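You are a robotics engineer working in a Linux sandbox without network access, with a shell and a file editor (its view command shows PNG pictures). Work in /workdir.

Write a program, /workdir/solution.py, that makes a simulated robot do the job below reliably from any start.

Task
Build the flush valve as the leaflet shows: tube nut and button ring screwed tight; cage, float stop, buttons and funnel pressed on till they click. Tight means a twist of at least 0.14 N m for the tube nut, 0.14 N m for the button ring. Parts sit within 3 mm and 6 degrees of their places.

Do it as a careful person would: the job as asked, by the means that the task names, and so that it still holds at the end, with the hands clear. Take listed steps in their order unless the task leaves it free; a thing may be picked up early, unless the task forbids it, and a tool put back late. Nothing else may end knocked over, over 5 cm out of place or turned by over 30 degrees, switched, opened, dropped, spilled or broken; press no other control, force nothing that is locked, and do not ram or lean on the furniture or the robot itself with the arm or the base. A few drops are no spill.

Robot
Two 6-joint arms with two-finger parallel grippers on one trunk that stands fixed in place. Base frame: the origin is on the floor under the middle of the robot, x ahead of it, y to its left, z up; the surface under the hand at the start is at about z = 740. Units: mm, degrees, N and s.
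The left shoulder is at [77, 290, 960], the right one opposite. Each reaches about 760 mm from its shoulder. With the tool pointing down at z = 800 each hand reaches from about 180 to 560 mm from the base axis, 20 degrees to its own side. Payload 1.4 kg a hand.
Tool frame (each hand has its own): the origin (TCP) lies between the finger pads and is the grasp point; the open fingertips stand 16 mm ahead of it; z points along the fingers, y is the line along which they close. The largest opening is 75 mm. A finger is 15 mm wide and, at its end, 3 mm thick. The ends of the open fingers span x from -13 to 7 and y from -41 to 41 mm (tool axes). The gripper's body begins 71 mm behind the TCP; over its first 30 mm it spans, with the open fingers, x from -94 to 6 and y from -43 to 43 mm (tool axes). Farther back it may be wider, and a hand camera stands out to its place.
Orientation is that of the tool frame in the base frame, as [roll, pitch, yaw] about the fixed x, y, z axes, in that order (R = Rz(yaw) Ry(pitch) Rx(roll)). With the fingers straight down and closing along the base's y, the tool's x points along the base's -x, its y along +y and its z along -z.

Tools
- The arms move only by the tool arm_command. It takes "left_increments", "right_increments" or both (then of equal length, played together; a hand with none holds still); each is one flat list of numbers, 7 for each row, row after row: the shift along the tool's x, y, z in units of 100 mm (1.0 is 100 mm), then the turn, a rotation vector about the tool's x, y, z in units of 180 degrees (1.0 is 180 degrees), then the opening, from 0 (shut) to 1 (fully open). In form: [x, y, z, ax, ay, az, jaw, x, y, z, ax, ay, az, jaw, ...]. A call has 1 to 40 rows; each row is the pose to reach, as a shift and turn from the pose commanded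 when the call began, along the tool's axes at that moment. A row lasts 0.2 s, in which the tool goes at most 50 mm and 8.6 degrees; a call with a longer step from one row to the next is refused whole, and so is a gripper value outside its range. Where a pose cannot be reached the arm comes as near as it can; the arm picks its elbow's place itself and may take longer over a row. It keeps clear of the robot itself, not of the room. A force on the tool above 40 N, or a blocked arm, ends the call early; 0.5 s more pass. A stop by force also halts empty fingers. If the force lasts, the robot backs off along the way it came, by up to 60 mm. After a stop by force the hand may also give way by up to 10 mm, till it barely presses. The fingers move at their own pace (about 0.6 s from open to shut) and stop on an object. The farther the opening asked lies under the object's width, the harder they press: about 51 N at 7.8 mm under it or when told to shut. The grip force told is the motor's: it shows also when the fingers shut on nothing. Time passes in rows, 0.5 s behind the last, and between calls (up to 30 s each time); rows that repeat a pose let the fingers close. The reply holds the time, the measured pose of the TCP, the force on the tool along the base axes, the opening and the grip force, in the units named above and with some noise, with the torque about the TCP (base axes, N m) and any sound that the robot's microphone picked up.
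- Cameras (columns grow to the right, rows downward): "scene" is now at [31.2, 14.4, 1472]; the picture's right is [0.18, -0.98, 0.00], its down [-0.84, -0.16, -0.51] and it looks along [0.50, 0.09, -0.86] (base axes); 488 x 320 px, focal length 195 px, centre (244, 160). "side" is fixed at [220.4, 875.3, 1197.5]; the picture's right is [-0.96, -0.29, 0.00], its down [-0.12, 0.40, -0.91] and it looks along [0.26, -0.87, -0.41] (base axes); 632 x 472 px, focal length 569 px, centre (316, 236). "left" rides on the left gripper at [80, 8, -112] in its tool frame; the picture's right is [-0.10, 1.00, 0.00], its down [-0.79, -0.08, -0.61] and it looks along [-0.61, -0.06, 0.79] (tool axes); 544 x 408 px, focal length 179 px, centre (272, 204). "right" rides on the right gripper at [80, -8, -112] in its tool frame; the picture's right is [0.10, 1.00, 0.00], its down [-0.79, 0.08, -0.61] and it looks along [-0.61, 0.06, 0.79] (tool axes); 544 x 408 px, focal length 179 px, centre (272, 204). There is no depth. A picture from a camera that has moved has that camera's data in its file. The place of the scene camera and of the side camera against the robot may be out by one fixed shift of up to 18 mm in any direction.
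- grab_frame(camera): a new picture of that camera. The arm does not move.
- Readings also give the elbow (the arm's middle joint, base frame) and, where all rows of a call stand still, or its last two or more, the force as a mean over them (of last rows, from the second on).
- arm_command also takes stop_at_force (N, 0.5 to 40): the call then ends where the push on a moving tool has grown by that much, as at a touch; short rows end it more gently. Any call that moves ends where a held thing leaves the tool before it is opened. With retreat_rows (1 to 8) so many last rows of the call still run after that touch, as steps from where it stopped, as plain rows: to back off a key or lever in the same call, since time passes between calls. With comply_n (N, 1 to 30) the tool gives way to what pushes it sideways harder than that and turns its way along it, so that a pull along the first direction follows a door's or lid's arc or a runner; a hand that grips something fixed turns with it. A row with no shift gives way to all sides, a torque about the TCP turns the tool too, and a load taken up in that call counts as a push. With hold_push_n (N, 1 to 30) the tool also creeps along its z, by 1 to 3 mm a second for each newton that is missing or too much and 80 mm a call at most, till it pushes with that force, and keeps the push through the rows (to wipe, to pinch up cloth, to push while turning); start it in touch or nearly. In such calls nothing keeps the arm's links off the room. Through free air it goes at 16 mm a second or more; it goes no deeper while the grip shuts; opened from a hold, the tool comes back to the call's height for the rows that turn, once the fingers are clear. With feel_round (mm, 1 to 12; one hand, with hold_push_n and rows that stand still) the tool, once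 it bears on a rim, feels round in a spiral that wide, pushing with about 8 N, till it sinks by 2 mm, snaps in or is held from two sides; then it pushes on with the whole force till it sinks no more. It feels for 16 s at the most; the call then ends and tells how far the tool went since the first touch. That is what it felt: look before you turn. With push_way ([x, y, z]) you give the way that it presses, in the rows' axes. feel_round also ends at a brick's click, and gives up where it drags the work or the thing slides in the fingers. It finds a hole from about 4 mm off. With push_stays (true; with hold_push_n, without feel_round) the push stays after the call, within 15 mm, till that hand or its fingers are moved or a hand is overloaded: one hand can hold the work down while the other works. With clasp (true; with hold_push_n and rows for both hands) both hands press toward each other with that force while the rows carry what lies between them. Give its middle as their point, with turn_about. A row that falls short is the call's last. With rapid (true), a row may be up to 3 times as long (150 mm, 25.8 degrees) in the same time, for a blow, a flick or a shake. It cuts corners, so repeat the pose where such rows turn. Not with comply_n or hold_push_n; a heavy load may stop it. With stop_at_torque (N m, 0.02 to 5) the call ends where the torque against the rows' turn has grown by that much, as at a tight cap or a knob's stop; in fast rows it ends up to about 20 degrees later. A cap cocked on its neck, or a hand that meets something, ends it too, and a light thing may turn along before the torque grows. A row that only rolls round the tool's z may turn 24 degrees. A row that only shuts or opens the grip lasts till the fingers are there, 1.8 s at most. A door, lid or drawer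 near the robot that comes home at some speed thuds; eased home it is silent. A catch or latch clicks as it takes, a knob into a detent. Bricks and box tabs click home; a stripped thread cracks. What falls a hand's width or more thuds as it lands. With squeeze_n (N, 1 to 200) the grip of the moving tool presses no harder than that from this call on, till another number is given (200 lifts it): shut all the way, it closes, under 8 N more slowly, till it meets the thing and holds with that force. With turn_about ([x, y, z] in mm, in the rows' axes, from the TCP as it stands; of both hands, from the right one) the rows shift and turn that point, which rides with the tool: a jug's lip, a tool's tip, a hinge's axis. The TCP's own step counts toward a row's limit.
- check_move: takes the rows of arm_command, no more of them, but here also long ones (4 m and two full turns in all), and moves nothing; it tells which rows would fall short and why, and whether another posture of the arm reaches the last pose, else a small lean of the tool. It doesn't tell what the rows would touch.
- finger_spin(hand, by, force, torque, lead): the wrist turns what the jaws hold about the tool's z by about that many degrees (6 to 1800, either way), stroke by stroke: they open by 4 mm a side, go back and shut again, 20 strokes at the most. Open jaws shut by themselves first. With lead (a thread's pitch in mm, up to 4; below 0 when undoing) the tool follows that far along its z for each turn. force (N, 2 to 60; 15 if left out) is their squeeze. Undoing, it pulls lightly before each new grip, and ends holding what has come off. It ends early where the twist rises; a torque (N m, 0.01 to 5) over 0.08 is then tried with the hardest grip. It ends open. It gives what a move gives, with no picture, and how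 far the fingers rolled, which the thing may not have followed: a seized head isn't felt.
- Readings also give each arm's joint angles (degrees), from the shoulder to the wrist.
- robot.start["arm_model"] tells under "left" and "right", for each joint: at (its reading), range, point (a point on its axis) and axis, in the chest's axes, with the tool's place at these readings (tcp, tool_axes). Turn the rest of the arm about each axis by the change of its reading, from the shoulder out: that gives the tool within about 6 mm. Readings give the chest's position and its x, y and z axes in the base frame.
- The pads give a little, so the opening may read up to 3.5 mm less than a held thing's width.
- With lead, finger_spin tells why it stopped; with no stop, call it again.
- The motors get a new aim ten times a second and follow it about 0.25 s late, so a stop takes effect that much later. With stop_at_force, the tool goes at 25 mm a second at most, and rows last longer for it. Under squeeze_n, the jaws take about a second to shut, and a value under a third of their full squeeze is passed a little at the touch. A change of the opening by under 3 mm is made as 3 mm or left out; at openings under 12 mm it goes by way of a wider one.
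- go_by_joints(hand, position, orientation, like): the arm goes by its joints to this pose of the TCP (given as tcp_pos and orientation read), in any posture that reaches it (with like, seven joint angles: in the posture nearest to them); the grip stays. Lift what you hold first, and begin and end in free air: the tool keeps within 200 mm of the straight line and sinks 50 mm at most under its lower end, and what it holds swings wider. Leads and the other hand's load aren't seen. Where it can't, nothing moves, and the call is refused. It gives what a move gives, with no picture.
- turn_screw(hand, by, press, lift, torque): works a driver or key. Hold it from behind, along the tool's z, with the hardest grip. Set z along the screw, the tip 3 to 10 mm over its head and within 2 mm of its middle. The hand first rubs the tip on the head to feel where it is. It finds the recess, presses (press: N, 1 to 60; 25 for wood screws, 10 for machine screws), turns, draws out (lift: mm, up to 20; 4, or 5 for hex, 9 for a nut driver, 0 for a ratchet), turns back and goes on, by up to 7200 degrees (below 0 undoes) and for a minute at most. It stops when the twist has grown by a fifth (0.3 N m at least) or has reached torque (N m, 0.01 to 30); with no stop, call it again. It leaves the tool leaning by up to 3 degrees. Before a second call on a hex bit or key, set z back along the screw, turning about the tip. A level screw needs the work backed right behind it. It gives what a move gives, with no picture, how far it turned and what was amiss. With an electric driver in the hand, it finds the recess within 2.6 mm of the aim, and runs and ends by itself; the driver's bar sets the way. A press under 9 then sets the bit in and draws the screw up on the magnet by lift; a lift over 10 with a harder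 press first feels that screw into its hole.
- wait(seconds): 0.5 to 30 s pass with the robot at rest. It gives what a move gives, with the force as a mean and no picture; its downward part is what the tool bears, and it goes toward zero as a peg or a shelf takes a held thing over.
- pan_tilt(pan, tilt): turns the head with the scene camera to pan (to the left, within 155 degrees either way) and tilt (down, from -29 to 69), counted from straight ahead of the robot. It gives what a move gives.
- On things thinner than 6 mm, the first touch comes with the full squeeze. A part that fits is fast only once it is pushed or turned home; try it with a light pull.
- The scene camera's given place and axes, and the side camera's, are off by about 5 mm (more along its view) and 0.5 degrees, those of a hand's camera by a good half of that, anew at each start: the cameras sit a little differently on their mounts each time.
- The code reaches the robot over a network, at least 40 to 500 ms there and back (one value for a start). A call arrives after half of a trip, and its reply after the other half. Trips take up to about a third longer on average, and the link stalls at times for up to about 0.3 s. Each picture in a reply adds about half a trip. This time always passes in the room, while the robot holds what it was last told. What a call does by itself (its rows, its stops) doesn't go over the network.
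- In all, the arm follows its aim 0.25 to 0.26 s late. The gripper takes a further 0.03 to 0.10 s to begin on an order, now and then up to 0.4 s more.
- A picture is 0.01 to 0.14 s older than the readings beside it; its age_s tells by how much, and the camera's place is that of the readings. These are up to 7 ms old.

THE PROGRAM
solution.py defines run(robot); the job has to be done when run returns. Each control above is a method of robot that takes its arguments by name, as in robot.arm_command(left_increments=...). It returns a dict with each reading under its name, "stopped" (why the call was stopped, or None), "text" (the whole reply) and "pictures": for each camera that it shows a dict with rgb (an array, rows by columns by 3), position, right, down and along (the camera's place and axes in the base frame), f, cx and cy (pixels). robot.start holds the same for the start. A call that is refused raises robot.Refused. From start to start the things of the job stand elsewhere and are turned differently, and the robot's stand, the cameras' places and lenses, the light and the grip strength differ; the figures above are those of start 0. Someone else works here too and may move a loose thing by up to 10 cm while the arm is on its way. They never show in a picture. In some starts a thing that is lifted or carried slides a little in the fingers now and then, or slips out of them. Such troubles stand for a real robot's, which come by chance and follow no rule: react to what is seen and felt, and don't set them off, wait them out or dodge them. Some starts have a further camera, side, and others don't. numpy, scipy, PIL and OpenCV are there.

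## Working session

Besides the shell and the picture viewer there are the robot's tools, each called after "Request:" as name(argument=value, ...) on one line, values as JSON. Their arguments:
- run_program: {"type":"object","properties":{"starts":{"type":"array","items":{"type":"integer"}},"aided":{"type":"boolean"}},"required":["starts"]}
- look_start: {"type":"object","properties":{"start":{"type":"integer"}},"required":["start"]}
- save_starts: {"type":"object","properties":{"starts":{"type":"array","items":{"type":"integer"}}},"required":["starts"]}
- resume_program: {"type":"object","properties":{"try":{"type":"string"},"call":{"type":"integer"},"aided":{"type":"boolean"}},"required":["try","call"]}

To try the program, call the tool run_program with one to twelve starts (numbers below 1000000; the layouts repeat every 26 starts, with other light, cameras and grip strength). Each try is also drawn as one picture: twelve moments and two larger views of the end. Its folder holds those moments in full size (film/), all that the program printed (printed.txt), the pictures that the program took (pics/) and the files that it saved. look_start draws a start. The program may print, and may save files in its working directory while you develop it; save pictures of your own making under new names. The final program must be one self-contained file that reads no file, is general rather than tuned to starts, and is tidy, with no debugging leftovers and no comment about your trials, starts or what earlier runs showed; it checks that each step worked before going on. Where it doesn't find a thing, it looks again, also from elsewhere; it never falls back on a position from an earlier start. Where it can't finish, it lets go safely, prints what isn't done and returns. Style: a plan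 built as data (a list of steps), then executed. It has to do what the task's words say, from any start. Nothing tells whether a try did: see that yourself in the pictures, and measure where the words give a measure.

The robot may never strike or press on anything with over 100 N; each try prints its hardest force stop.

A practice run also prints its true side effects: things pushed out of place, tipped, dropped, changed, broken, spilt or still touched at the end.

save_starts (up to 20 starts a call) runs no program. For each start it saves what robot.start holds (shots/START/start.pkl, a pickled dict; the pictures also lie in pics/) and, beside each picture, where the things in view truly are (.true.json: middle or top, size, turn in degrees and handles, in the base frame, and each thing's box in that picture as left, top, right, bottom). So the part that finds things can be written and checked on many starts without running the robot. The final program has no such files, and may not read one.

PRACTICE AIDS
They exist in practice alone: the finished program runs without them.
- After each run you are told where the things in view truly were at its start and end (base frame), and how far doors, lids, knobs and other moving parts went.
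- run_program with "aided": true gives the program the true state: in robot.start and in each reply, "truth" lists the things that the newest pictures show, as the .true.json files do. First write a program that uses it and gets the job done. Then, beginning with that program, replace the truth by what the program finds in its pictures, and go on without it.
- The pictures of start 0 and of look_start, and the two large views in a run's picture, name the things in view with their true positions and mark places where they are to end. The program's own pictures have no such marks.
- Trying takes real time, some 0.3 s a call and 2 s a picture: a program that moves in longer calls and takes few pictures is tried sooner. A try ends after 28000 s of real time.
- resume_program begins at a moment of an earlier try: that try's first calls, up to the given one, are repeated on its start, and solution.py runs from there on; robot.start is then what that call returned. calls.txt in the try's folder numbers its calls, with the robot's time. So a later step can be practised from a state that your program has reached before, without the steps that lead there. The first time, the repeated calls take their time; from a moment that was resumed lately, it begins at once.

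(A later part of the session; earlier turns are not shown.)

```bash
cd /workdir && ls && wc -l src/*.py && cat solution.py && cat tab.py
```

```text
__pycache__
build.py
core.py
dv.py
fake.py
kin_test.py
mont.py
pics
runs
shots
solution.py
src
start0
t1.py
t2.py
t3.py
t4.py
tab.py
v
xerr.py
xerr2.py
xfing.py
xfit.py
xlib.py
xmod.py
xvis.py
  153 src/a_geo.py
  234 src/b_solid.py
   36 src/c_parts.py
  184 src/d_picture.py
  223 src/e_belief.py
  122 src/f_arms.py
  138 src/g_scene.py
 1090 total
import sys; sys.path.insert(0,'/workdir')
from dv import *
def run(robot):
    S=Scene(robot); B=S.belief; A=S.arms; f=open('log.txt','w'); shots=[]
    def P(*a): print(*a,file=f,flush=True)
    import tab,os
    for n,t in tab.truth(int(os.getcwd().split('start')[-1])).items():
        if n in NAME: B.put(NAME[n],None,truepose(t),spread([.4,.4,.1],[.1,.1,.5]) if t['tilt']<45 else spread([1,1,.5],[2,2,2]))
    P(S.parts())
    def look(h,tag):
        pic,R=S.look(h); P(tag,' '.join('%s%s:%d'%(n[:2],n[-2:],100*q) for n,(e,q) in R.items()))
        shots.append(dict(tag=tag,hand=h,shot=dict(f=pic.focal,cx=pic.centre[0]+.5,cy=pic.centre[1]+.5,rgb=pic.rgb.astype(np.uint8),right=pic.stated[:3,0],down=pic.stated[:3,1],along=pic.stated[:3,2],position=pic.stated[:3,3]),belief=B.copy(),opening=A.opening(h)))
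    park={h:shift(200,480*SIDE[h],1000)@down(30*SIDE[h],0) for h in SIDE}
    for h in SIDE: S.travel(h,park[h])
    for h in SIDE:
        s=SIDE[h]
        for x,y,z,hd,ln in [(300,280,940,-10,0),(470,250,940,-25,25),(440,60,940,-10,25),(300,60,940,-30,0)]:
            S.travel(h,shift(x,y*s,z)@down(hd*s,ln)); look(h,'survey')
        if h=='right':
            T0=shift(340,-50,930)@down(10,-10); S.travel(h,T0); rng=np.random.default_rng(0)
            for k in range(14):
                T=shift(*rng.normal(size=2)*[.7,1.5,3][k%3],-4*(k%2)-k*.3)@T0; e=[]
                for i in range(3):
                    A.line(h,T); A.learn_lag(h); e.append((B[h]-T)[:3,3].round(1))
                P('fine',*e)
            P(A.lag)
        A.grip(h,30)
        for n in S.parts():
            p=carry(B[n],SHAPES[n].middle)
            if n in('ring float','side float','float stop','large button') or (n!='foot' and p[1]*s<0): continue
            for k in range(4 if n in('foot','cover') else 2):
                az=k*90+45*(h=='left') if n in('foot','cover') else k*120; el=[8,35,15,55][k]
                want=(turn('z',az)@turn('y',-el))[:3,0]
                t=time.time(); T=S.view(h,p,lambda d:1.0*(d[:,:2]@want[:2])-2*abs(d[:,2]-want[2]),distances=(75,100,130,170) if n not in('foot','tube','cage') else (110,130,160),but=[n])
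                if T is None: P('no view',n); continue
                try: t1=time.time(); S.travel(h,T)
                except Trouble as e: P(n,e); continue
                P('  ',round(t1-t,2),(B[h]-T)[:3,3].round(1)); look(h,n)
        S.travel(h,park[h])
    pickle.dump(shots,open('close.pkl','wb'))
import json,glob,pickle,sys
def truth(s):
    T={}
    for f in glob.glob(f'shots/{s}/pics/*.true.json'):
        for t in json.load(open(f))['things']:
            T[t['name']]=t
    return T
if __name__=='__main__':
    names=set()
    for s in range(28):
        T=truth(s); names|=set(T)
    for n in sorted(names):
        print(n)
        for s in range(28):
            T=truth(s)
            t=T.get(n)
            print('  ',s,None if not t else (t['centre'],t['size'],t['yaw'],t['tilt']), end=';' if s%3!=2 else '\n')
        print()
```

```bash
cd /workdir && cat src/a_geo.py src/b_solid.py src/c_parts.py
```

```text
"""Builds the flush valve with two soft arms.

The hand cameras follow the edges of the parts.  One Kalman filter holds the poses of all parts and
the errors of both arms, so every picture also calibrates the arm that took it.  Grips, viewpoints and
paths are chosen by a search against a collision model.  PLAN lists the steps; run() executes them.
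Units: mm, degrees (radians inside the filter), N.  Poses are 4 x 4 matrices.
"""
from copy import copy
from dataclasses import dataclass, field
from functools import cached_property, lru_cache

import cv2
import numpy as np
from scipy.spatial import ConvexHull
from scipy.spatial.transform import Rotation

cv2.setNumThreads(1)
rad, deg, norm = np.radians, np.degrees, np.linalg.norm
TABLE = 740.0
SIDE = {'left': 1, 'right': -1}
OTHER = {'left': 'right', 'right': 'left'}


# ---------------------------------------------------------------- poses

def shift(x=0.0, y=0.0, z=0.0):
    x, y, z = np.broadcast_arrays(x, y, z)
    T = np.tile(np.eye(4), x.shape + (1, 1))
    T[..., 0, 3], T[..., 1, 3], T[..., 2, 3] = x, y, z
    return T


def turn(axis, angle):
    angle = rad(np.asarray(angle, float))
    i, j = {'x': (1, 2), 'y': (2, 0), 'z': (0, 1)}[axis]
    T = np.tile(np.eye(4), angle.shape + (1, 1))
    T[..., i, i] = T[..., j, j] = np.cos(angle)
    T[..., j, i], T[..., i, j] = np.sin(angle), -np.sin(angle)
    return T


def pose(R, p):
    T = np.eye(4)
    T[:3, :3], T[:3, 3] = R, p
    return T


def inv(T):
    out = np.array(T)
    out[..., :3, :3] = np.swapaxes(T[..., :3, :3], -1, -2)
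    out[..., :3, 3:] = -out[..., :3, :3] @ T[..., :3, 3:]
    return out


def carry(T, points):
    """The points, given in the frame T, in the outer frame."""
    points = np.asarray(points, float)
    origin = T[..., :3, 3] if points.ndim == 1 or T.ndim == 2 else T[..., None, :3, 3]
    return points @ np.swapaxes(T[..., :3, :3], -1, -2) + origin


def exp(x):
    return pose(Rotation.from_rotvec(x[3:]).as_matrix(), x[:3])


def log(T):
    return np.r_[T[:3, 3], Rotation.from_matrix(T[:3, :3]).as_rotvec()]


def adjoint(T):
    A = np.zeros((6, 6))
    A[:3, :3] = A[3:, 3:] = T[:3, :3]
    A[:3, 3:] = np.cross(T[:3, 3], T[:3, :3].T).T
    return A


def unit(v):
    return v / np.maximum(norm(v, axis=-1, keepdims=True), 1e-12)


def wrap(angle):
    return (angle + 180) % 360 - 180


def bearing(v):
    return deg(np.arctan2(v[..., 1], v[..., 0]))


def tilt(T):
    return deg(np.arccos(np.clip(T[..., 2, 2], -1, 1)))


def down(heading, lean):
    """Fingers down, the camera behind them as seen along the heading; a positive lean points them ahead."""
    return turn('z', heading) @ turn('y', 180 - np.asarray(lean, float))


def between(A, B, fractions):
    x = log(inv(A) @ B)
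    return np.array([A @ exp(x * f) for f in fractions])


# ---------------------------------------------------------------- arms

JOINT_MIN = np.array([-148, -88, 22, -88, 2, -118.0])
JOINT_MAX = np.array([173, 118, 175, 88, 178, 118.0])
UPPER_ARM, FOREARM, FOREARM_BEND = 264.0, np.hypot(245, 60), deg(np.arctan2(60, 245))
WRIST_TO_TOOL = np.array([44, 0, 166.3])


def shoulder(hand):
    return np.array([60, 300.0 * SIDE[hand], 960])


def links(hand, q):
    """The frames after each of the six joints; the last is the tool's."""
    s, q = SIDE[hand], np.moveaxis(np.asarray(q, float), -1, 0)
    a = shift(*shoulder(hand)) @ turn('z', -s * q[0])
    b = a @ shift(20) @ turn('y', q[1])
    c = b @ shift(z=UPPER_ARM) @ turn('y', q[2] - 90)
    d = c @ shift(245, 0, 60) @ turn('y', q[3] - 90)
    e = d @ shift(z=-74) @ turn('x', s * (q[4] - 90))
    return a, b, c, d, e, e @ down(s * q[5], 0) @ shift(*WRIST_TO_TOOL)


def joint_screws(hand, q):
    """Where the joints lie and the axes about which they turn."""
    s, frames = SIDE[hand], links(hand, q)
    a, b, c, d, e, _ = frames
    axes = [-s * a[..., :3, 2], b[..., :3, 1], c[..., :3, 1], d[..., :3, 1], s * e[..., :3, 0], s * e[..., :3, 2]]
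    return np.stack([f[..., :3, 3] for f in (a, b, c, d, e, e)], -2), np.stack(axes, -2), frames[-1]


def joints_for(hand, T):
    """The joint angles that put the tool at T; the elbow is straight where T is out of reach."""
    s = SIDE[hand]
    wrist = T[..., :3, 3] - T[..., :3, :3] @ WRIST_TO_TOOL - shoulder(hand)
    swing = bearing(wrist)
    M = turn('z', -swing) @ T @ turn('y', 180)
    pitch = np.arctan2(M[..., 0, 2], M[..., 2, 2])
    r = np.hypot(wrist[..., 0], wrist[..., 1]) - 20 + 74 * np.sin(pitch)
    z = wrist[..., 2] + 74 * np.cos(pitch)
    d = np.hypot(r, z)
    rise = np.arccos(np.clip((UPPER_ARM ** 2 + d * d - FOREARM ** 2) / (2 * UPPER_ARM * d), -1, 1))
    fold = np.arccos(np.clip((UPPER_ARM ** 2 + FOREARM ** 2 - d * d) / (2 * UPPER_ARM * FOREARM), -1, 1))
    q2, q3 = deg(np.arctan2(r, z) - rise), 180 - deg(fold) + FOREARM_BEND
    return np.stack([-s * swing, q2, q3, wrap(deg(pitch) + 180 - q2 - q3),
                     90 - s * deg(np.arcsin(np.clip(M[..., 1, 2], -1, 1))),
                     s * deg(np.arctan2(M[..., 1, 0], M[..., 1, 1]))], -1)


def joint_margin(q):
    return np.minimum(q - JOINT_MIN, JOINT_MAX - q).min(-1)


# ---------------------------------------------------------------- solids

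class Block:
    """A convex body, given by its corners."""

    def __init__(self, corners):
        self.hull = ConvexHull(np.array(corners, float))
        planes = self.hull.equations
        self.planes = planes[np.unique(planes.round(4), axis=0, return_index=True)[1]]
        self.corners = self.hull.points[self.hull.vertices]

    def distance(self, P):
        return (P @ self.planes[:, :3].T + self.planes[:, 3]).max(-1)

    def hides(self, P, D):
        a, b = P @ self.planes[:, :3].T + self.planes[:, 3], D @ self.planes[:, :3].T
        t = -a / np.where(abs(b) < 1e-9, 1e-9, b)
        return np.where(b <= -1e-9, t, 0).max(1).clip(0) < np.where(b > -1e-9, t, 1).min(1).clip(None, 1)

    def creases(self):
        """Rows of point, tangent, the normals of both faces, length and whether the crease stands out."""
        hull, rows = self.hull, []
        for i, (face, neighbours) in enumerate(zip(hull.simplices, hull.neighbors)):
            for k, j in enumerate(neighbours):
                m, n = hull.equations[i, :3], hull.equations[j, :3]
                if i < j and m @ n < 0.999:
                    a, b = hull.points[np.delete(face, k)]
                    count = int(np.clip(norm(b - a) / 2.5, 2, 30))
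                    rows += [np.r_[a + (b - a) * (t + 0.5) / count, unit(b - a), m, n, norm(b - a) / count, 1]
                             for t in range(count)]
        return np.array(rows)

    def skin(self, step):
        points = []
        for a, b, c in self.hull.points[self.hull.simplices]:
            n = int(max(norm(a - b), norm(b - c), norm(c - a)) / step * 2) + 1
            u, v = np.mgrid[:n + 1, :n + 1].reshape(2, -1, 1) / n
            points.append((a + u * (b - a) + v * (c - a))[(u + v)[:, 0] < 1.001])
        return np.vstack([self.corners, self.creases()[:, :3]] + points)


class Lathe:
    """A turned body about an upright axis through (x, y); its profile of (radius, height) runs anticlockwise."""

    def __init__(self, profile, x=0.0, y=0.0):
        self.at, self.profile = np.array([x, y, 0.0]), np.array(profile, float)
        self.side = np.roll(self.profile, -1, 0) - self.profile
        self.normal = unit(self.side[:, ::-1] * [1, -1])
        (r, z), (dr, dz) = self.profile.T, self.side.T
        self.cones = np.c_[r, z, dr, np.where(abs(dz) > 1e-3, dz, 1e-3)][(r > 0) | (r + dr > 0)]
        self.bands = np.c_[np.maximum(r, r + dr), z, z + dz][dz > 0]
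        self.corners = np.array([self.at + [a * r.max(), b * r.max(), c]
                                 for a in (-1, 1) for b in (-1, 1) for c in (z.min(), z.max())])

    def distance(self, P):
        r, z = np.hypot(P[..., 0] - self.at[0], P[..., 1] - self.at[1]), P[..., 2]
        bore, nearest = self.profile[:, 0].min() or -99, np.inf
        for radius, low, high in self.bands:
            a, b = np.maximum(r - radius, bore - r), np.maximum(z - high, low - z)
            nearest = np.minimum(nearest, np.hypot(a.clip(0), b.clip(0)) + np.maximum(a, b).clip(None, 0))
        return nearest

    def hides(self, P, D):
        r, z, dr, dz = self.cones.T
        (x, y, h), (u, v, w) = (P - self.at).T[..., None], D.T[..., None]
        r0, r1 = r + dr / dz * (h - z), dr / dz * w
        a, b = u * u + v * v - r1 * r1 + 1e-12, x * u + y * v - r0 * r1
        square = b * b - a * (x * x + y * y - r0 * r0)
        root, hit = np.sqrt(square.clip(0)), False
        for t in ((-b - root) / a, (-b + root) / a):
            along = (h - z + t * w) / dz
            hit = hit | (square > 0) & (t > 0) & (t < 1) & (along >= 0) & (along <= 1)
        return hit.any(1)

    def circle(self, r, z, count):
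        a = (np.arange(count) + 0.5) * 2 * np.pi / count
        out = np.c_[np.cos(a), np.sin(a), 0 * a]
        return self.at + r * out + [0, 0, z], out

    def creases(self):
        rows = []
        for i, (r, z) in enumerate(self.profile):
            if r > 0:
                count = int(np.clip(2.5 * r, 20, 64))
                P, out = self.circle(r, z, count)
                m, n = (out * k[0] + [0, 0, k[1]] for k in self.normal[[i - 1, i]])
                convex = self.side[i - 1] @ self.normal[i] >= 0
                rows.append(np.c_[P, np.cross([0, 0, 1], out), m, n,
                                  np.tile([2 * np.pi * r / count, convex], (count, 1))])
        return np.vstack(rows)

    def flanks(self):
        """Rows of axis x, y, radius, height, normal, hand and length for the two lines of the outline."""
        rows = []
        for start, side, normal in zip(self.profile, self.side, self.normal):
            if normal[0] > 0.5 and side[1] > 2:
                count = int(np.clip(side[1] / 2, 2, 24))
                rows += [np.r_[self.at[:2], start + side * (t + 0.5) / count, normal, sign, norm(side) / count]
                         for t in range(count) for sign in (-1, 1)]
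        return np.reshape(rows, (-1, 8))

    def skin(self, step):
        return np.vstack([self.circle(*(start + side * t), int(7 * start[0] / step) + 6)[0]
                          for start, side in zip(self.profile, self.side)
                          for t in np.linspace(0, 1, int(norm(side) / step) + 1, endpoint=False)])


class Solid:
    """Blocks and lathes that move as one, for seeing and for keeping clear."""

    def __init__(self, *pieces):
        self.pieces = pieces
        self.corners = np.vstack([p.corners for p in pieces])
        self.middle = (self.corners.min(0) + self.corners.max(0)) / 2
        self.radius = norm(self.corners - self.middle, axis=1).max()

    @cached_property
    def creases(self):
        return np.vstack([p.creases() for p in self.pieces])

    @cached_property
    def flanks(self):
        return np.vstack([np.zeros((0, 8))] + [p.flanks() for p in self.pieces if isinstance(p, Lathe)])

    @cached_property
    def skin(self):
        """Points on the surface, about 7 mm apart."""
        P = np.vstack([p.skin(7.0) for p in self.pieces])
        P = P[self.distance(P) > -1.5]
        return P[np.sort(np.unique((P / 6).round(), axis=0, return_index=True)[1])]

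    @cached_property
    def extremes(self):
        P = np.vstack([p.corners if isinstance(p, Block) else p.creases()[:, :3] for p in self.pieces])
        return P[ConvexHull(P).vertices]

    @cached_property
    def clusters(self):
        """The skin in equal groups, with a ball round each."""
        groups = [np.vstack([self.skin] + [p.corners for p in self.pieces if isinstance(p, Block)])]
        while len(groups[0]) > 30:
            ordered = [g[g[:, np.ptp(g, axis=0).argmax()].argsort()] for g in groups]
            groups = [half for g in ordered for half in (g[:(len(g) + 1) // 2], g[len(g) // 2:])]
        groups = np.array(groups)
        centres = (groups.min(1) + groups.max(1)) / 2
        return groups, centres, norm(groups - centres[:, None], axis=2).max(1)

    def distance(self, P):
        return np.min([p.distance(P) for p in self.pieces], axis=0)

    def hides(self, P, eye):
        D = eye - P
        t = np.clip(((self.middle - P) * D).sum(1) / (D * D).sum(1), 0, 1)
        hidden = norm(P + t[:, None] * D - self.middle, axis=1) < self.radius
        if hidden.any():
            P, D = P[hidden], D[hidden]
            hidden[hidden] = np.any([p.hides(P, D) for p in self.pieces], axis=0)
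        return hidden

    def edges(self, eye):
        """Points, tangents, outward directions, lengths and outline flags of the edges that face the eye."""
        E = self.creases
        view = unit(eye - E[:, :3])
        facing = np.sort([(E[:, 6:9] * view).sum(1), (E[:, 9:12] * view).sum(1)], axis=0)
        x, y, r, z, nr, nz, sign, length = self.flanks.T
        k = (r - nz / nr * (eye[2] - z)) / np.hypot(eye[0] - x, eye[1] - y).clip(1e-6)
        a = np.arctan2(eye[1] - y, eye[0] - x) + sign * np.arccos(k.clip(-1, 1))
        c, s = np.cos(a), np.sin(a)
        keep = np.r_[np.where(E[:, 13] > 0, facing[1], facing[0]) > 0.02, abs(k) < 0.98]
        return [column[keep] for column in (
            np.r_[E[:, :3], np.c_[x + r * c, y + r * s, z]],
            np.r_[E[:, 3:6], np.c_[-nz * c, -nz * s, nr]],
            np.r_[unit(E[:, 6:9] + E[:, 9:12]), np.c_[nr * c, nr * s, nz]],
            np.r_[E[:, 12], length],
            np.r_[facing[0] <= 0.02, np.ones(len(k), bool)])]


def box(x, y, z):
    return Block([(a, b, c) for a in x for b in y for c in z])


def sleeve(radius, bore, low, high, x=0.0):
    return Lathe([(bore, low), (radius, low), (radius, high), (bore, high)], x)


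# ---------------------------------------------------------------- the robot's shape

FINGER = (((7, 16, 2.7), (-3, 16, 2.7), (-13, 7, 4.3), (7, 7, 4.3)),
          ((7, 7, 4.3), (-13, 7, 4.3), (-55, -37, 20), (7, -33, 20), (-66, -47, 24), (7, -47, 24)))


def finger_blocks(opening):
    return [Block([(x, s * (opening / 2 + y), z) for x, z, thick in corners for y in (0, thick)])
            for s in (-1, 1) for corners in FINGER]


@lru_cache(maxsize=64)
def gripper(hand, opening, camera=True):
    s, half = SIDE[hand], opening / 2 + 24
    return Solid(*finger_blocks(opening), box((-92, 8), (-half, half), (-60, -45)),
                 box((-94, 8), (-46, 46), (-86, -58)), sleeve(30, 0, -190, -86, -44),
                 box((-140, -44), (-30, 30), (-205, -135)),
                 *camera * (box((-20, 75), (-10, 10), (-128, -112)), box((70, 99), (8 * s - 13, 8 * s + 13), (-135, -105))))


ARM_LINKS = ((1, Solid(box((-42, 42), (-42, 42), (-40, 305)))),
             (2, Solid(Block([(x, y, z + h) for x, z in ((0, 60), (275, 60)) for y in (-38, 38) for h in (-38, 36)]))),
             (3, Solid(box((-34, 34), (-38, 38), (-75, 32)))))
TRUNK = Solid(box((-300, 165), (-390, 390), (700, 895)), box((-80, 40), (-50, 50), (895, 1500)),
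              *(box((5, 115), (y - 55, y + 55), (895, 1000)) for y in (-300, 300)))
FAR = 30.0


def clearance(solid, poses, obstacles):
    """For each pose, the gap between the solid and the obstacles (pairs of solid and pose), up to FAR."""
    groups, centres, radii = solid.clusters
    gaps, centres = np.full(len(poses), FAR), carry(poses, centres)
    for obstacle, T in obstacles:
        k, g = np.nonzero(norm(centres - carry(T, obstacle.middle), axis=2) - radii < obstacle.radius + FAR)
        if len(k):
            near = obstacle.distance(carry(inv(T), centres[k, g])) - radii[g] < gaps[k]
            k, g, M = k[near], g[near], inv(T) @ poses
            for i in range(0, len(k), 2000):
                a, b = k[i:i + 2000], g[i:i + 2000]
                np.minimum.at(gaps, a, obstacle.distance(carry(M[a], groups[b])).min(1))
    return gaps


def headroom(solid, poses):
    """How far the solid's lowest point is above the table."""
    lowest = poses[..., 2, 3] + (poses[..., 2, :3] @ solid.extremes.T).min(-1)
    return lowest - TABLE


# ---------------------------------------------------------------- the parts

SOCKET_X, ROD_X = 65.0, -49.0


def knob(radius, height, bore, mouth, bevel):
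    return Lathe([(0, 12), (bore, 12), (bore, mouth - bore), (mouth, 0), (radius, 0), (radius, height - bevel),
                  (radius - bevel, height), (0, height)])


SHAPES = {
    'foot': Solid(sleeve(36, 0, 0, 12), sleeve(32, 29, 12, 20), sleeve(4, 0, 12, 68),
                  sleeve(16, 13.5, 12, 30, SOCKET_X),
                  Lathe([(0, 12), (7, 12), (7, 52), (3.5, 52), (3.5, 100), (0, 100)], ROD_X),
                  box((-63, -20), (-14, 14), (0, 12)), box((20, 86), (-19, 19), (0, 12))),
    'tube': Solid(sleeve(13, 10.5, 0, 134)),
    'nut': Solid(sleeve(20.3, 14, 0, 15)),
    'seal': Solid(Lathe([(4.5, 0), (23.5, 0), (23.5, 4), (8, 4), (8, 14), (4.5, 14)])),
    'piston': Solid(Lathe([(0, 0), (21.5, 0), (21.5, 3), (10, 3), (10, 68), (0, 68)])),
    'ring float': Solid(sleeve(21.5, 11, 0, 30)),
    'cage': Solid(sleeve(28.4, 26, 0, 100)),
    'side float': Solid(sleeve(14.5, 4.5, 0, 28)),
    'float stop': Solid(knob(7.7, 17, 3.6, 5, 1.5)),
    'cover': Solid(Lathe([(0, 0), (25, 0), (25, 7), (29, 7), (29, 13), (22.5, 13), (22.5, 21), (0, 21)]),
                   sleeve(17, 14, 7, 12, SOCKET_X), sleeve(3.5, 0, 21, 31, -8), sleeve(2.5, 0, 21, 31, 12),
                   box((25, 50), (-7, 7), (7, 11.7))),
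    'button ring': Solid(sleeve(27.4, 23, 0, 15)),
    'large button': Solid(knob(10.3, 19, 3.6, 5, 1.5)),
    'small button': Solid(knob(7.5, 19, 2.6, 4, 1.5)),
    'funnel': Solid(Lathe([(13.3, 0), (16.2, 0), (16.2, 12), (20.5, 26), (18.5, 26), (13.3, 12)])),
}
COLOUR = {'foot': 'grey', 'tube': 'white', 'nut': 'black', 'seal': 'red', 'piston': 'blue', 'ring float': 'yellow',
          'cage': 'white', 'side float': 'green', 'float stop': 'orange', 'cover': 'grey', 'button ring': 'chrome',
          'large button': 'chrome', 'small button': 'chrome', 'funnel': 'blue'}
```

```bash
cd /workdir && cat src/d_picture.py src/e_belief.py
```

```text
# ---------------------------------------------------------------- pictures

HUES = {'red': (2, 12, 0.5), 'orange': (23, 11, 0.66), 'yellow': (48, 13, 0.62), 'green': (125, 40, 0.35),
        'blue': (220, 25, 0.5)}
WOOD = np.array([1.0, 0.83, 0.58])


def ramp(x, zero, one):
    return np.clip((x - zero) / (one - zero), 0, 1)


@dataclass
class Edges:
    """The visible edges of a solid: points in its own frame, pixels, outward normals and lengths in the picture."""
    points: np.ndarray
    pixels: np.ndarray
    normals: np.ndarray
    length: np.ndarray
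    outline: np.ndarray
    seen: float

    @property
    def size(self):
        return np.ptp(self.pixels, axis=0).max()

    @property
    def weight(self):
        return self.length * np.where(self.outline, 1, 0.5)


class Picture:
    def __init__(self, shot):
        self.focal, self.centre = shot['f'], np.array([shot['cx'], shot['cy']]) - 0.5
        self.rgb = shot['rgb'].astype(np.float32)
        self.extent = np.array(self.rgb.shape[1::-1])
        axes = Rotation.from_matrix(np.array([shot['right'], shot['down'], shot['along']]).T)
        self.stated = pose(axes.as_matrix(), shot['position'])
        self.tints = {}

    def project(self, X):
        return X[..., :2] / X[..., 2:].clip(1) * self.focal + self.centre

    def on_level(self, camera, pixels, z):
        """Where the rays through the pixels come down to the height z."""
        flat = (np.asarray(pixels) - self.centre) / self.focal
        ray = flat @ camera[:3, :2].T + camera[:3, 2]
        return camera[:3, 3] + ray * (z - camera[2, 3]) / ray[..., 2:].clip(None, -0.01)

    def inside(self, pixels, border=3):
        return ((pixels > border) & (pixels < self.extent - 1 - border)).all(-1)

    @staticmethod
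    def sample(image, pixels, how=cv2.INTER_LINEAR):
        grid = pixels.astype(np.float32).reshape(len(pixels), -1, 2)
        values = cv2.remap(image, grid, None, how, borderMode=cv2.BORDER_REPLICATE)
        return values.reshape(pixels.shape[:-1] + image.shape[2:])

    @cached_property
    def smooth(self):
        return cv2.GaussianBlur(self.rgb, (0, 0), 0.7)

    @cached_property
    def grain(self):
        """The direction of the edge at each pixel as a doubled angle, of length 1 where the edge is clear."""
        gx, gy = (cv2.Sobel(self.smooth, -1, *order, scale=1 / 8) for order in ((1, 0), (0, 1)))
        xx, yy, xy = (cv2.transform(a * b, np.ones((1, 3))) for a, b in ((gx, gx), (gy, gy), (gx, gy)))
        return np.dstack([xx - yy, 2 * xy]) / (xx + yy + 25)[..., None]

    @cached_property
    def hsv(self):
        """Hue, saturation and value, with the colour cast taken out by the look of the table."""
        h, s, v = cv2.split(cv2.cvtColor(self.smooth[::4, ::4] / 255, cv2.COLOR_RGB2HSV))
        wood = (h > 22) & (h < 55) & (s > 0.28) & (s < 0.6) & (v > 0.25) & (v < 0.95)
        table = np.median(self.smooth[::4, ::4][wood], axis=0) if wood.mean() > 0.04 else 170 * WOOD
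        return cv2.split(cv2.cvtColor(self.smooth * np.float32(WOOD / table), cv2.COLOR_RGB2HSV))

    @cached_property
    def oddness(self):
        """How unlike the table round it each pixel is, from 0 to 1."""
        small = self.smooth[::4, ::4].astype(np.uint8)
        around = cv2.resize(cv2.medianBlur(small, 13), tuple(self.extent)).astype(np.float32)
        ratio = cv2.log((self.smooth + 10) / (around + 10))
        hue = cv2.magnitude(ratio[..., 0] - ratio[..., 1], ratio[..., 2] - ratio[..., 1])
        light = ratio[..., 1] - cv2.GaussianBlur(ratio[..., 1], (0, 0), 3)
        return np.maximum(ramp(hue, 0.05, 0.14), ramp(abs(light), 0.06, 0.2))

    def tint(self, colour):
        """How well each pixel fits a colour, from 0 to 1."""
        if colour not in self.tints:
            h, s, v = self.hsv
            if colour in HUES:
                hue, width, vivid = HUES[colour]
                fit = ramp(abs(wrap(h - hue)), width + 3, width - 3) * ramp(s, vivid - 0.06, vivid + 0.06)
                fit *= ramp(v, 0.1, 0.2)
            elif colour == 'black':
                fit = ramp(v, 0.45, 0.25)
            elif colour == 'white':
                fit = ramp(s, 0.32, 0.2) * ramp(v, 0.45, 0.7)
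            elif colour == 'grey':
                fit = np.maximum(ramp(s, 0.3, 0.18), (abs(h - 215) < 40) & (s < 0.45)) * ramp(v, 0.12, 0.22)
            elif colour == 'wood':
                fit = ramp(abs(h - 36), 18, 12) * ramp(s, 0.24, 0.34) * ramp(s, 0.68, 0.6)
            else:
                fit = self.oddness
            self.tints[colour] = fit.astype(np.float32)
        return self.tints[colour]

    def edges(self, camera, solid, T, screens=()):
        """The edges of a solid at T that neither it nor the screens, pairs of solid and pose, hide."""
        M, eye = inv(camera) @ T, carry(inv(T), camera[:3, 3])
        points, tangents, outward, length, outline = solid.edges(eye)
        X = carry(M, points)
        pixels = self.project(X)
        lifted = points + 0.1 * outward + unit(eye - points)
        free = ~solid.hides(lifted, eye)
        keep = free & (X[:, 2] > 20) & self.inside(pixels)
        for screen, S in screens:
            if keep.any():
                keep[keep] = ~screen.hides(carry(inv(S) @ T, lifted[keep]), carry(inv(S), camera[:3, 3]))
        if keep.sum() < 10:
            return None
        X, pixels = X[keep], pixels[keep]
        along, out = (100 * (self.project(X + 0.01 * v[keep] @ M[:3, :3].T) - pixels) for v in (tangents, outward))
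        normals = unit(along)[:, ::-1] * [1, -1]
        normals *= np.where((normals * out).sum(1) < 0, -1, 1)[:, None]
        return Edges(points[keep], pixels, normals, length[keep] * norm(along, axis=1), outline[keep],
                     length[keep].sum() / length[free].sum())

    def scores(self, edges, colour, reach):
        """How well the edges and the colour within them fit at each shift of up to reach pixels."""
        low, high = np.floor(edges.pixels.min(0)).astype(int) - 4, np.ceil(edges.pixels.max(0)).astype(int) + 5
        width, height = high - low
        (nx, ny), weight = edges.normals.T, edges.weight / edges.weight.sum()
        rim = weight * edges.outline / max(weight @ edges.outline, 1e-6) * 0.6

        def splat(pixels, values):
            corner, image = np.floor(pixels).astype(int), 0
            for step in ((0, 0), (0, 1), (1, 0), (1, 1)):
                x, y = (corner + step - low).T
                image += np.bincount(y * width + x, values * (1 - abs(pixels - corner - step)).prod(1), width * height)
            return image.reshape(height, width)

        def window(image):
            return cv2.warpAffine(image, np.float32([[1, 0, reach - low[0]], [0, 1, reach - low[1]]]),
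                                  (width + 2 * reach, height + 2 * reach), flags=cv2.INTER_NEAREST)

        kernel = np.dstack([splat(edges.pixels, weight * (nx * nx - ny * ny)), splat(edges.pixels, weight * 2 * nx * ny),
                            splat(edges.pixels - 1.3 * edges.normals, rim) - splat(edges.pixels + 2 * edges.normals, rim)])
        return cv2.matchTemplate(np.dstack([window(self.grain), window(self.tint(colour))]),
                                 kernel.astype(np.float32), cv2.TM_CCORR)

    def match(self, edges, spread):
        """For each edge point, how far out the likeliest step in colour lies, and how strong it is."""
        reach = np.ceil(min(2.5 * np.max(spread), 9)) + 1
        steps = np.arange(-reach, reach + 0.1, 0.5)
        line = edges.pixels[:, None] + edges.normals[:, None] * steps[:, None]
        aside = (edges.normals[:, ::-1] * [1, -1])[:, None]
        values = sum(self.sample(self.rgb, line + k * aside, cv2.INTER_CUBIC) for k in (-0.8, 0, 0.8)) / 3
        slope, steps = norm(values[:, 2:] - values[:, :-2], axis=2), steps[2:-2]
        before, here, after = slope[:, :-2], slope[:, 1:-1], slope[:, 2:]
        merit = ((here >= before) & (here > after) & (here > 5)) * np.sqrt(here)
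        merit = merit * np.exp(-0.5 * (steps / np.reshape(spread, (-1, 1))) ** 2)
        best = np.arange(len(merit)), merit.argmax(1)
        a, b, c = before[best], here[best], after[best]
        found = merit[best] > 0
        return found * (steps[best[1]] + 0.25 * (a - c) / np.minimum(a - 2 * b + c, -1e-6)), found * b

    def gain(self, M, points, normals):
        """Pixels along the normals for each small move of the solid, which stands at M before the camera."""
        X = carry(M, points)
        g = np.c_[normals, -(normals * X[:, :2]).sum(1) / X[:, 2]] * self.focal / X[:, 2:] @ M[:3, :3]
        return np.c_[g, np.cross(points, g)]

    def agreement(self, edges, colour):
        """The share of the edges that the picture bears out, and the share of the inside that has the colour."""
        offset, strength = self.match(edges, 1.0)
        (nx, ny), grain = edges.normals.T, self.sample(self.grain, edges.pixels)
        aligned = grain[:, 0] * (nx * nx - ny * ny) + grain[:, 1] * 2 * nx * ny > 0.5 * norm(grain, axis=1)
        hit = (strength > 0) * aligned * ramp(abs(offset), 1.3, 0.5)
        inside = self.sample(self.tint(colour), edges.pixels - 1.3 * edges.normals)
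        return (np.average(hit, weights=edges.weight),
                np.average(inside, weights=edges.length * (edges.outline + 1e-3)))


# ---------------------------------------------------------------- what is known, and how surely

def spread(mm, degrees):
    return np.r_[np.broadcast_to(mm, 3), rad(np.broadcast_to(degrees, 3))]


# An arm's errors: joint offsets, their drift with posture, the joints' give under the hand's weight, the shoulder's pose.
OFFSET, DRIFT, GIVE, BASE = (slice(6 * k, 6 * k + 6) for k in range(4))
ARM_SPREAD = np.r_[1.2, 1.2, 1.2, 4, 4, 4, 0.15, 0.2, 0.2, 0.3, 0.3, 0.3, 0, 0.5, 0.5, 1, 1, 1, spread(10, 0.6)]
HAND_MASS_CENTRE = np.array([-44, 0, -110.0])


def weight_levers(points, axes, tool):
    return np.cross(axes, carry(tool, HAND_MASS_CENTRE)[..., None, :] - points)[..., 2] / -100


class Belief:
    """An iterated Kalman filter over both arms' errors and a tree of poses: cameras, parts and their parents."""

    def __init__(self, names):
        self.slot, size = {}, 0
        for name in (*SIDE, *names):
            width = len(ARM_SPREAD) if name in SIDE else 6
            self.slot[name], size = slice(size, size + width), size + width
        self.cov = np.zeros((size, size))
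        self.errors, self.joints, self.local, self.parent = {}, {}, {}, {}
        for hand in SIDE:
            self.errors[hand] = 0 * ARM_SPREAD
            self.cov[self.slot[hand], self.slot[hand]] = np.diag(ARM_SPREAD ** 2)

    def __contains__(self, name):
        return name in self.local

    def read(self, hand, q):
        """Takes new joint readings; the drift fades and is renewed as the joints move."""
        moved = abs(q - self.joints.get(hand, q))
        self.joints[hand] = q
        keep = np.exp(-(moved.sum() / 300 + 0.15 * np.tanh(moved.max() / 2) ** 2))
        rows = np.arange(len(self.cov))[self.slot[hand]][DRIFT]
        self.errors[hand] = np.array(self.errors[hand])
        self.errors[hand][DRIFT] *= keep
        self.cov[rows] *= keep
        self.cov[:, rows] *= keep
        self.cov[rows, rows] += (1 - keep ** 2) * ARM_SPREAD[DRIFT] ** 2

    def base(self, hand):
        return shift(*shoulder(hand)) @ exp(self.errors[hand][BASE]) @ shift(*-shoulder(hand))

    def bend(self, hand, q):
        e = self.errors[hand]
        return e[OFFSET] + e[DRIFT] + e[GIVE] * weight_levers(*joint_screws(hand, q))

    def tool(self, hand, q):
        """Where the tool truly is at these readings."""
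        return self.base(hand) @ links(hand, q + self.bend(hand, q))[-1]

    def reach(self, hand, T):
        """The readings at which the tool truly is at T."""
        q = joints_for(hand, inv(self.base(hand)) @ T)
        return q - self.bend(hand, q - self.errors[hand][OFFSET])

    def frame(self, name):
        """A pose in the base frame, and how its small moves in its own axes hang on the state."""
        if name in SIDE:
            q = self.joints[name]
            points, axes, T = joint_screws(name, q + self.bend(name, q))
            turns = adjoint(inv(T)) @ rad(np.c_[np.cross(points, axes), axes].T)
            J = np.zeros((6, len(self.cov)))
            J[:, self.slot[name]] = np.c_[turns, turns, turns * weight_levers(points, axes, T),
                                          adjoint(inv(T) @ shift(*shoulder(name)))]
            return self.base(name) @ T, J
        if name is None:
            return np.eye(4), np.zeros((6, len(self.cov)))
        T, J = self.frame(self.parent[name])
        J = adjoint(inv(self.local[name])) @ J
        J[:, self.slot[name]] += np.eye(6)
        return T @ self.local[name], J

    def __getitem__(self, name):
        if name in SIDE:
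            return self.tool(name, self.joints[name])
        return np.eye(4) if name is None else self[self.parent[name]] @ self.local[name]

    def relative(self, seen_from, name):
        """The pose of name in the frame of an earlier frame() result, with its Jacobian."""
        (C, JC), (T, J) = seen_from, self.frame(name)
        return inv(C) @ T, J - adjoint(inv(T) @ C) @ JC

    def put(self, name, parent, local, sigma, axes=None):
        """Starts afresh with a pose in the parent's frame."""
        self.parent[name], self.local[name] = parent, local
        self.cov[self.slot[name]] = self.cov[:, self.slot[name]] = 0
        self.loosen(name, sigma, axes)

    def loosen(self, name, sigma, axes=None):
        """Allows for an unseen move, given along the axes of a frame that is told in the parent's (default: these)."""
        local = self.local[name]
        A = adjoint(inv(local) @ (shift(*local[:3, 3]) if axes is None else axes))
        self.cov[self.slot[name], self.slot[name]] += A * sigma ** 2 @ A.T

    def forget(self, name):
        del self.local[name], self.parent[name]
        self.cov[self.slot[name]] = self.cov[:, self.slot[name]] = 0

    def copy(self):
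        twin = copy(self)
        for key in ('cov', 'errors', 'joints', 'local', 'parent'):
            setattr(twin, key, getattr(self, key).copy())
        return twin

    def updated(self, H, z):
        """The belief after measurements z = H dx + unit noise, and the step dx to it."""
        PH = self.cov @ H.T
        K = np.linalg.solve(H @ PH + np.eye(len(z)), PH.T).T
        dx, new = K @ z, self.copy()
        new.cov = self.cov - K @ PH.T
        new.cov = (new.cov + new.cov.T) / 2
        new.errors = {hand: e + dx[self.slot[hand]] for hand, e in self.errors.items()}
        new.local = {name: T @ exp(dx[self.slot[name]]) for name, T in self.local.items()}
        return new, dx


def edge_evidence(picture, M, edges, targets, weight, scale):
    """Boils the matched edges of one solid down to six rows of unit noise; edges may all seem a little out or aside."""
    miss = ((targets - picture.project(carry(M, edges.points))) * edges.normals).sum(1)
    J = np.c_[picture.gain(M, edges.points, edges.normals), 0.25 * edges.outline, 0.12 * edges.normals]
    weight = weight / (1 + (miss / scale) ** 2)
    weight = weight / (1 + weight.sum() / 80) / 0.35 ** 2
    A, b = J.T * weight @ J, J.T * weight @ miss
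    nuisance = A[:6, 6:] @ np.linalg.inv(A[6:, 6:] + np.eye(3))
    power, axes = np.linalg.eigh(A[:6, :6] - nuisance @ A[6:, :6])
    root = np.sqrt(power.clip(1e-6))
    return root[:, None] * axes.T, axes.T @ (b[:6] - nuisance @ b[6:]) / root


def peaks(scores, count):
    """The highest local maxima of a map of shifts, as pairs of score and shift."""
    y, x = np.nonzero(scores >= cv2.dilate(scores, np.ones((5, 5), np.uint8)))
    return [(scores[y[k], x[k]], np.array([x[k], y[k]]) - len(scores) // 2) for k in np.argsort(-scores[y, x])[:count]]


def consistent_shifts(candidates, cov):
    """The likeliest choice among candidates (index, gain, shift), given the joint covariance of all shifts."""
    best, best_total = {}, 0
    for seed in sorted(candidates, key=lambda c: -c[1])[:6]:
        mean, C, chosen, total, left = np.zeros(len(cov)), cov, {}, 0, [seed]
        while left:
            rated = []
            for k, gain, offset in left:
                at = slice(2 * k, 2 * k + 2)
                miss = offset - mean[at]
                surprise = miss @ np.linalg.solve(C[at, at], miss)
                rated.append((gain - surprise / 2 if surprise < 20 else -1, k, at, miss, offset))
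            gain, k, at, miss, offset = max(rated, key=lambda r: r[0])
            if gain <= 0:
                break
            K = C[:, at] @ np.linalg.inv(C[at, at])
            mean, C, chosen[k], total = mean + K @ miss, C - K @ C[at], offset, total + gain
            left = [c for c in candidates if c[0] not in chosen]
        if total > best_total:
            best, best_total = chosen, total
    return best


def align(prior, picture, camera, solids, screens):
    """Fits the belief to the edges of the solids (name: solid and colour); screens(belief, name) may hide them.

    Returns the new belief and, for each solid in view, its edges and how well the picture bears them out.
    """
    def edges_of(belief, names):
        C = belief[camera]
        found = {name: picture.edges(C, solids[name][0], belief[name], screens(belief, name)) for name in names}
        return {name: edges for name, edges in found.items() if edges and edges.size > 5}

    in_view, eye = edges_of(prior, solids), prior.frame(camera)
    names, rows, slack, candidates = list(in_view), [], [], []
    for k, (name, edges) in enumerate(in_view.items()):
        M, J = prior.relative(eye, name)
        rows.append(picture.gain(M, np.tile(edges.points.mean(0), (2, 1)), np.eye(2)) @ J)
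        slack += [1.2 + 0.015 * edges.size] * 2
        reach = int(min(3.5 * np.sqrt(np.diag(rows[k] @ prior.cov @ rows[k].T).max()) + 4, 60))
        candidates += [(k, 25 * (score - 0.2), offset)
                       for score, offset in peaks(picture.scores(edges, solids[name][1], reach), 4) if score > 0.2]
    chosen = {}
    if candidates:
        H, slack = np.vstack(rows), np.array(slack)
        chosen = consistent_shifts(candidates, H @ prior.cov @ H.T + np.diag(slack ** 2))
    rating = {name: (edges, 0.0) for name, edges in in_view.items()}
    while chosen:
        pick = np.ravel([(2 * k, 2 * k + 1) for k in chosen])
        belief, dx = prior.updated(H[pick] / slack[pick, None], np.ravel(list(chosen.values())) / slack[pick])
        doubt = belief.cov
        for shrink in (1.0, 0.5, 0.0):
            matched, eye = {}, belief.frame(camera)
            for name, edges in edges_of(belief, [names[k] for k in chosen]).items():
                M, J = belief.relative(eye, name)
                G = picture.gain(M, edges.points, edges.normals)
                sigma = np.hypot(0.8, shrink * np.sqrt((G @ (J @ doubt @ J.T) * G).sum(1)))
                offset, strength = picture.match(edges, sigma)
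                weight = edges.weight / edges.length.clip(2) * strength / (strength + 15)
                weight *= 0.4 if solids[name][1] == 'chrome' else 1
                matched[name] = edges, edges.pixels + offset[:, None] * edges.normals, weight, 0.6 * sigma
            for _ in range(2 * bool(matched)):
                eye, blocks = belief.frame(camera), []
                for name, evidence in matched.items():
                    M, J = belief.relative(eye, name)
                    A, z = edge_evidence(picture, M, *evidence)
                    blocks.append(np.c_[A @ J, z + A @ J @ dx])
                blocks = np.vstack(blocks)
                belief, dx = prior.updated(blocks[:, :-1], blocks[:, -1])
        for name, edges in edges_of(belief, matched).items():
            shape, colour = picture.agreement(edges, solids[name][1])
            rating[name] = edges, shape * min(1, 0.4 + 1.2 * colour)
        good = {k: offset for k, offset in chosen.items() if rating[names[k]][1] > FAIR}
        if len(good) == len(chosen):
            return belief, rating
        chosen = good
    return prior, rating


FAIR = 0.35
```

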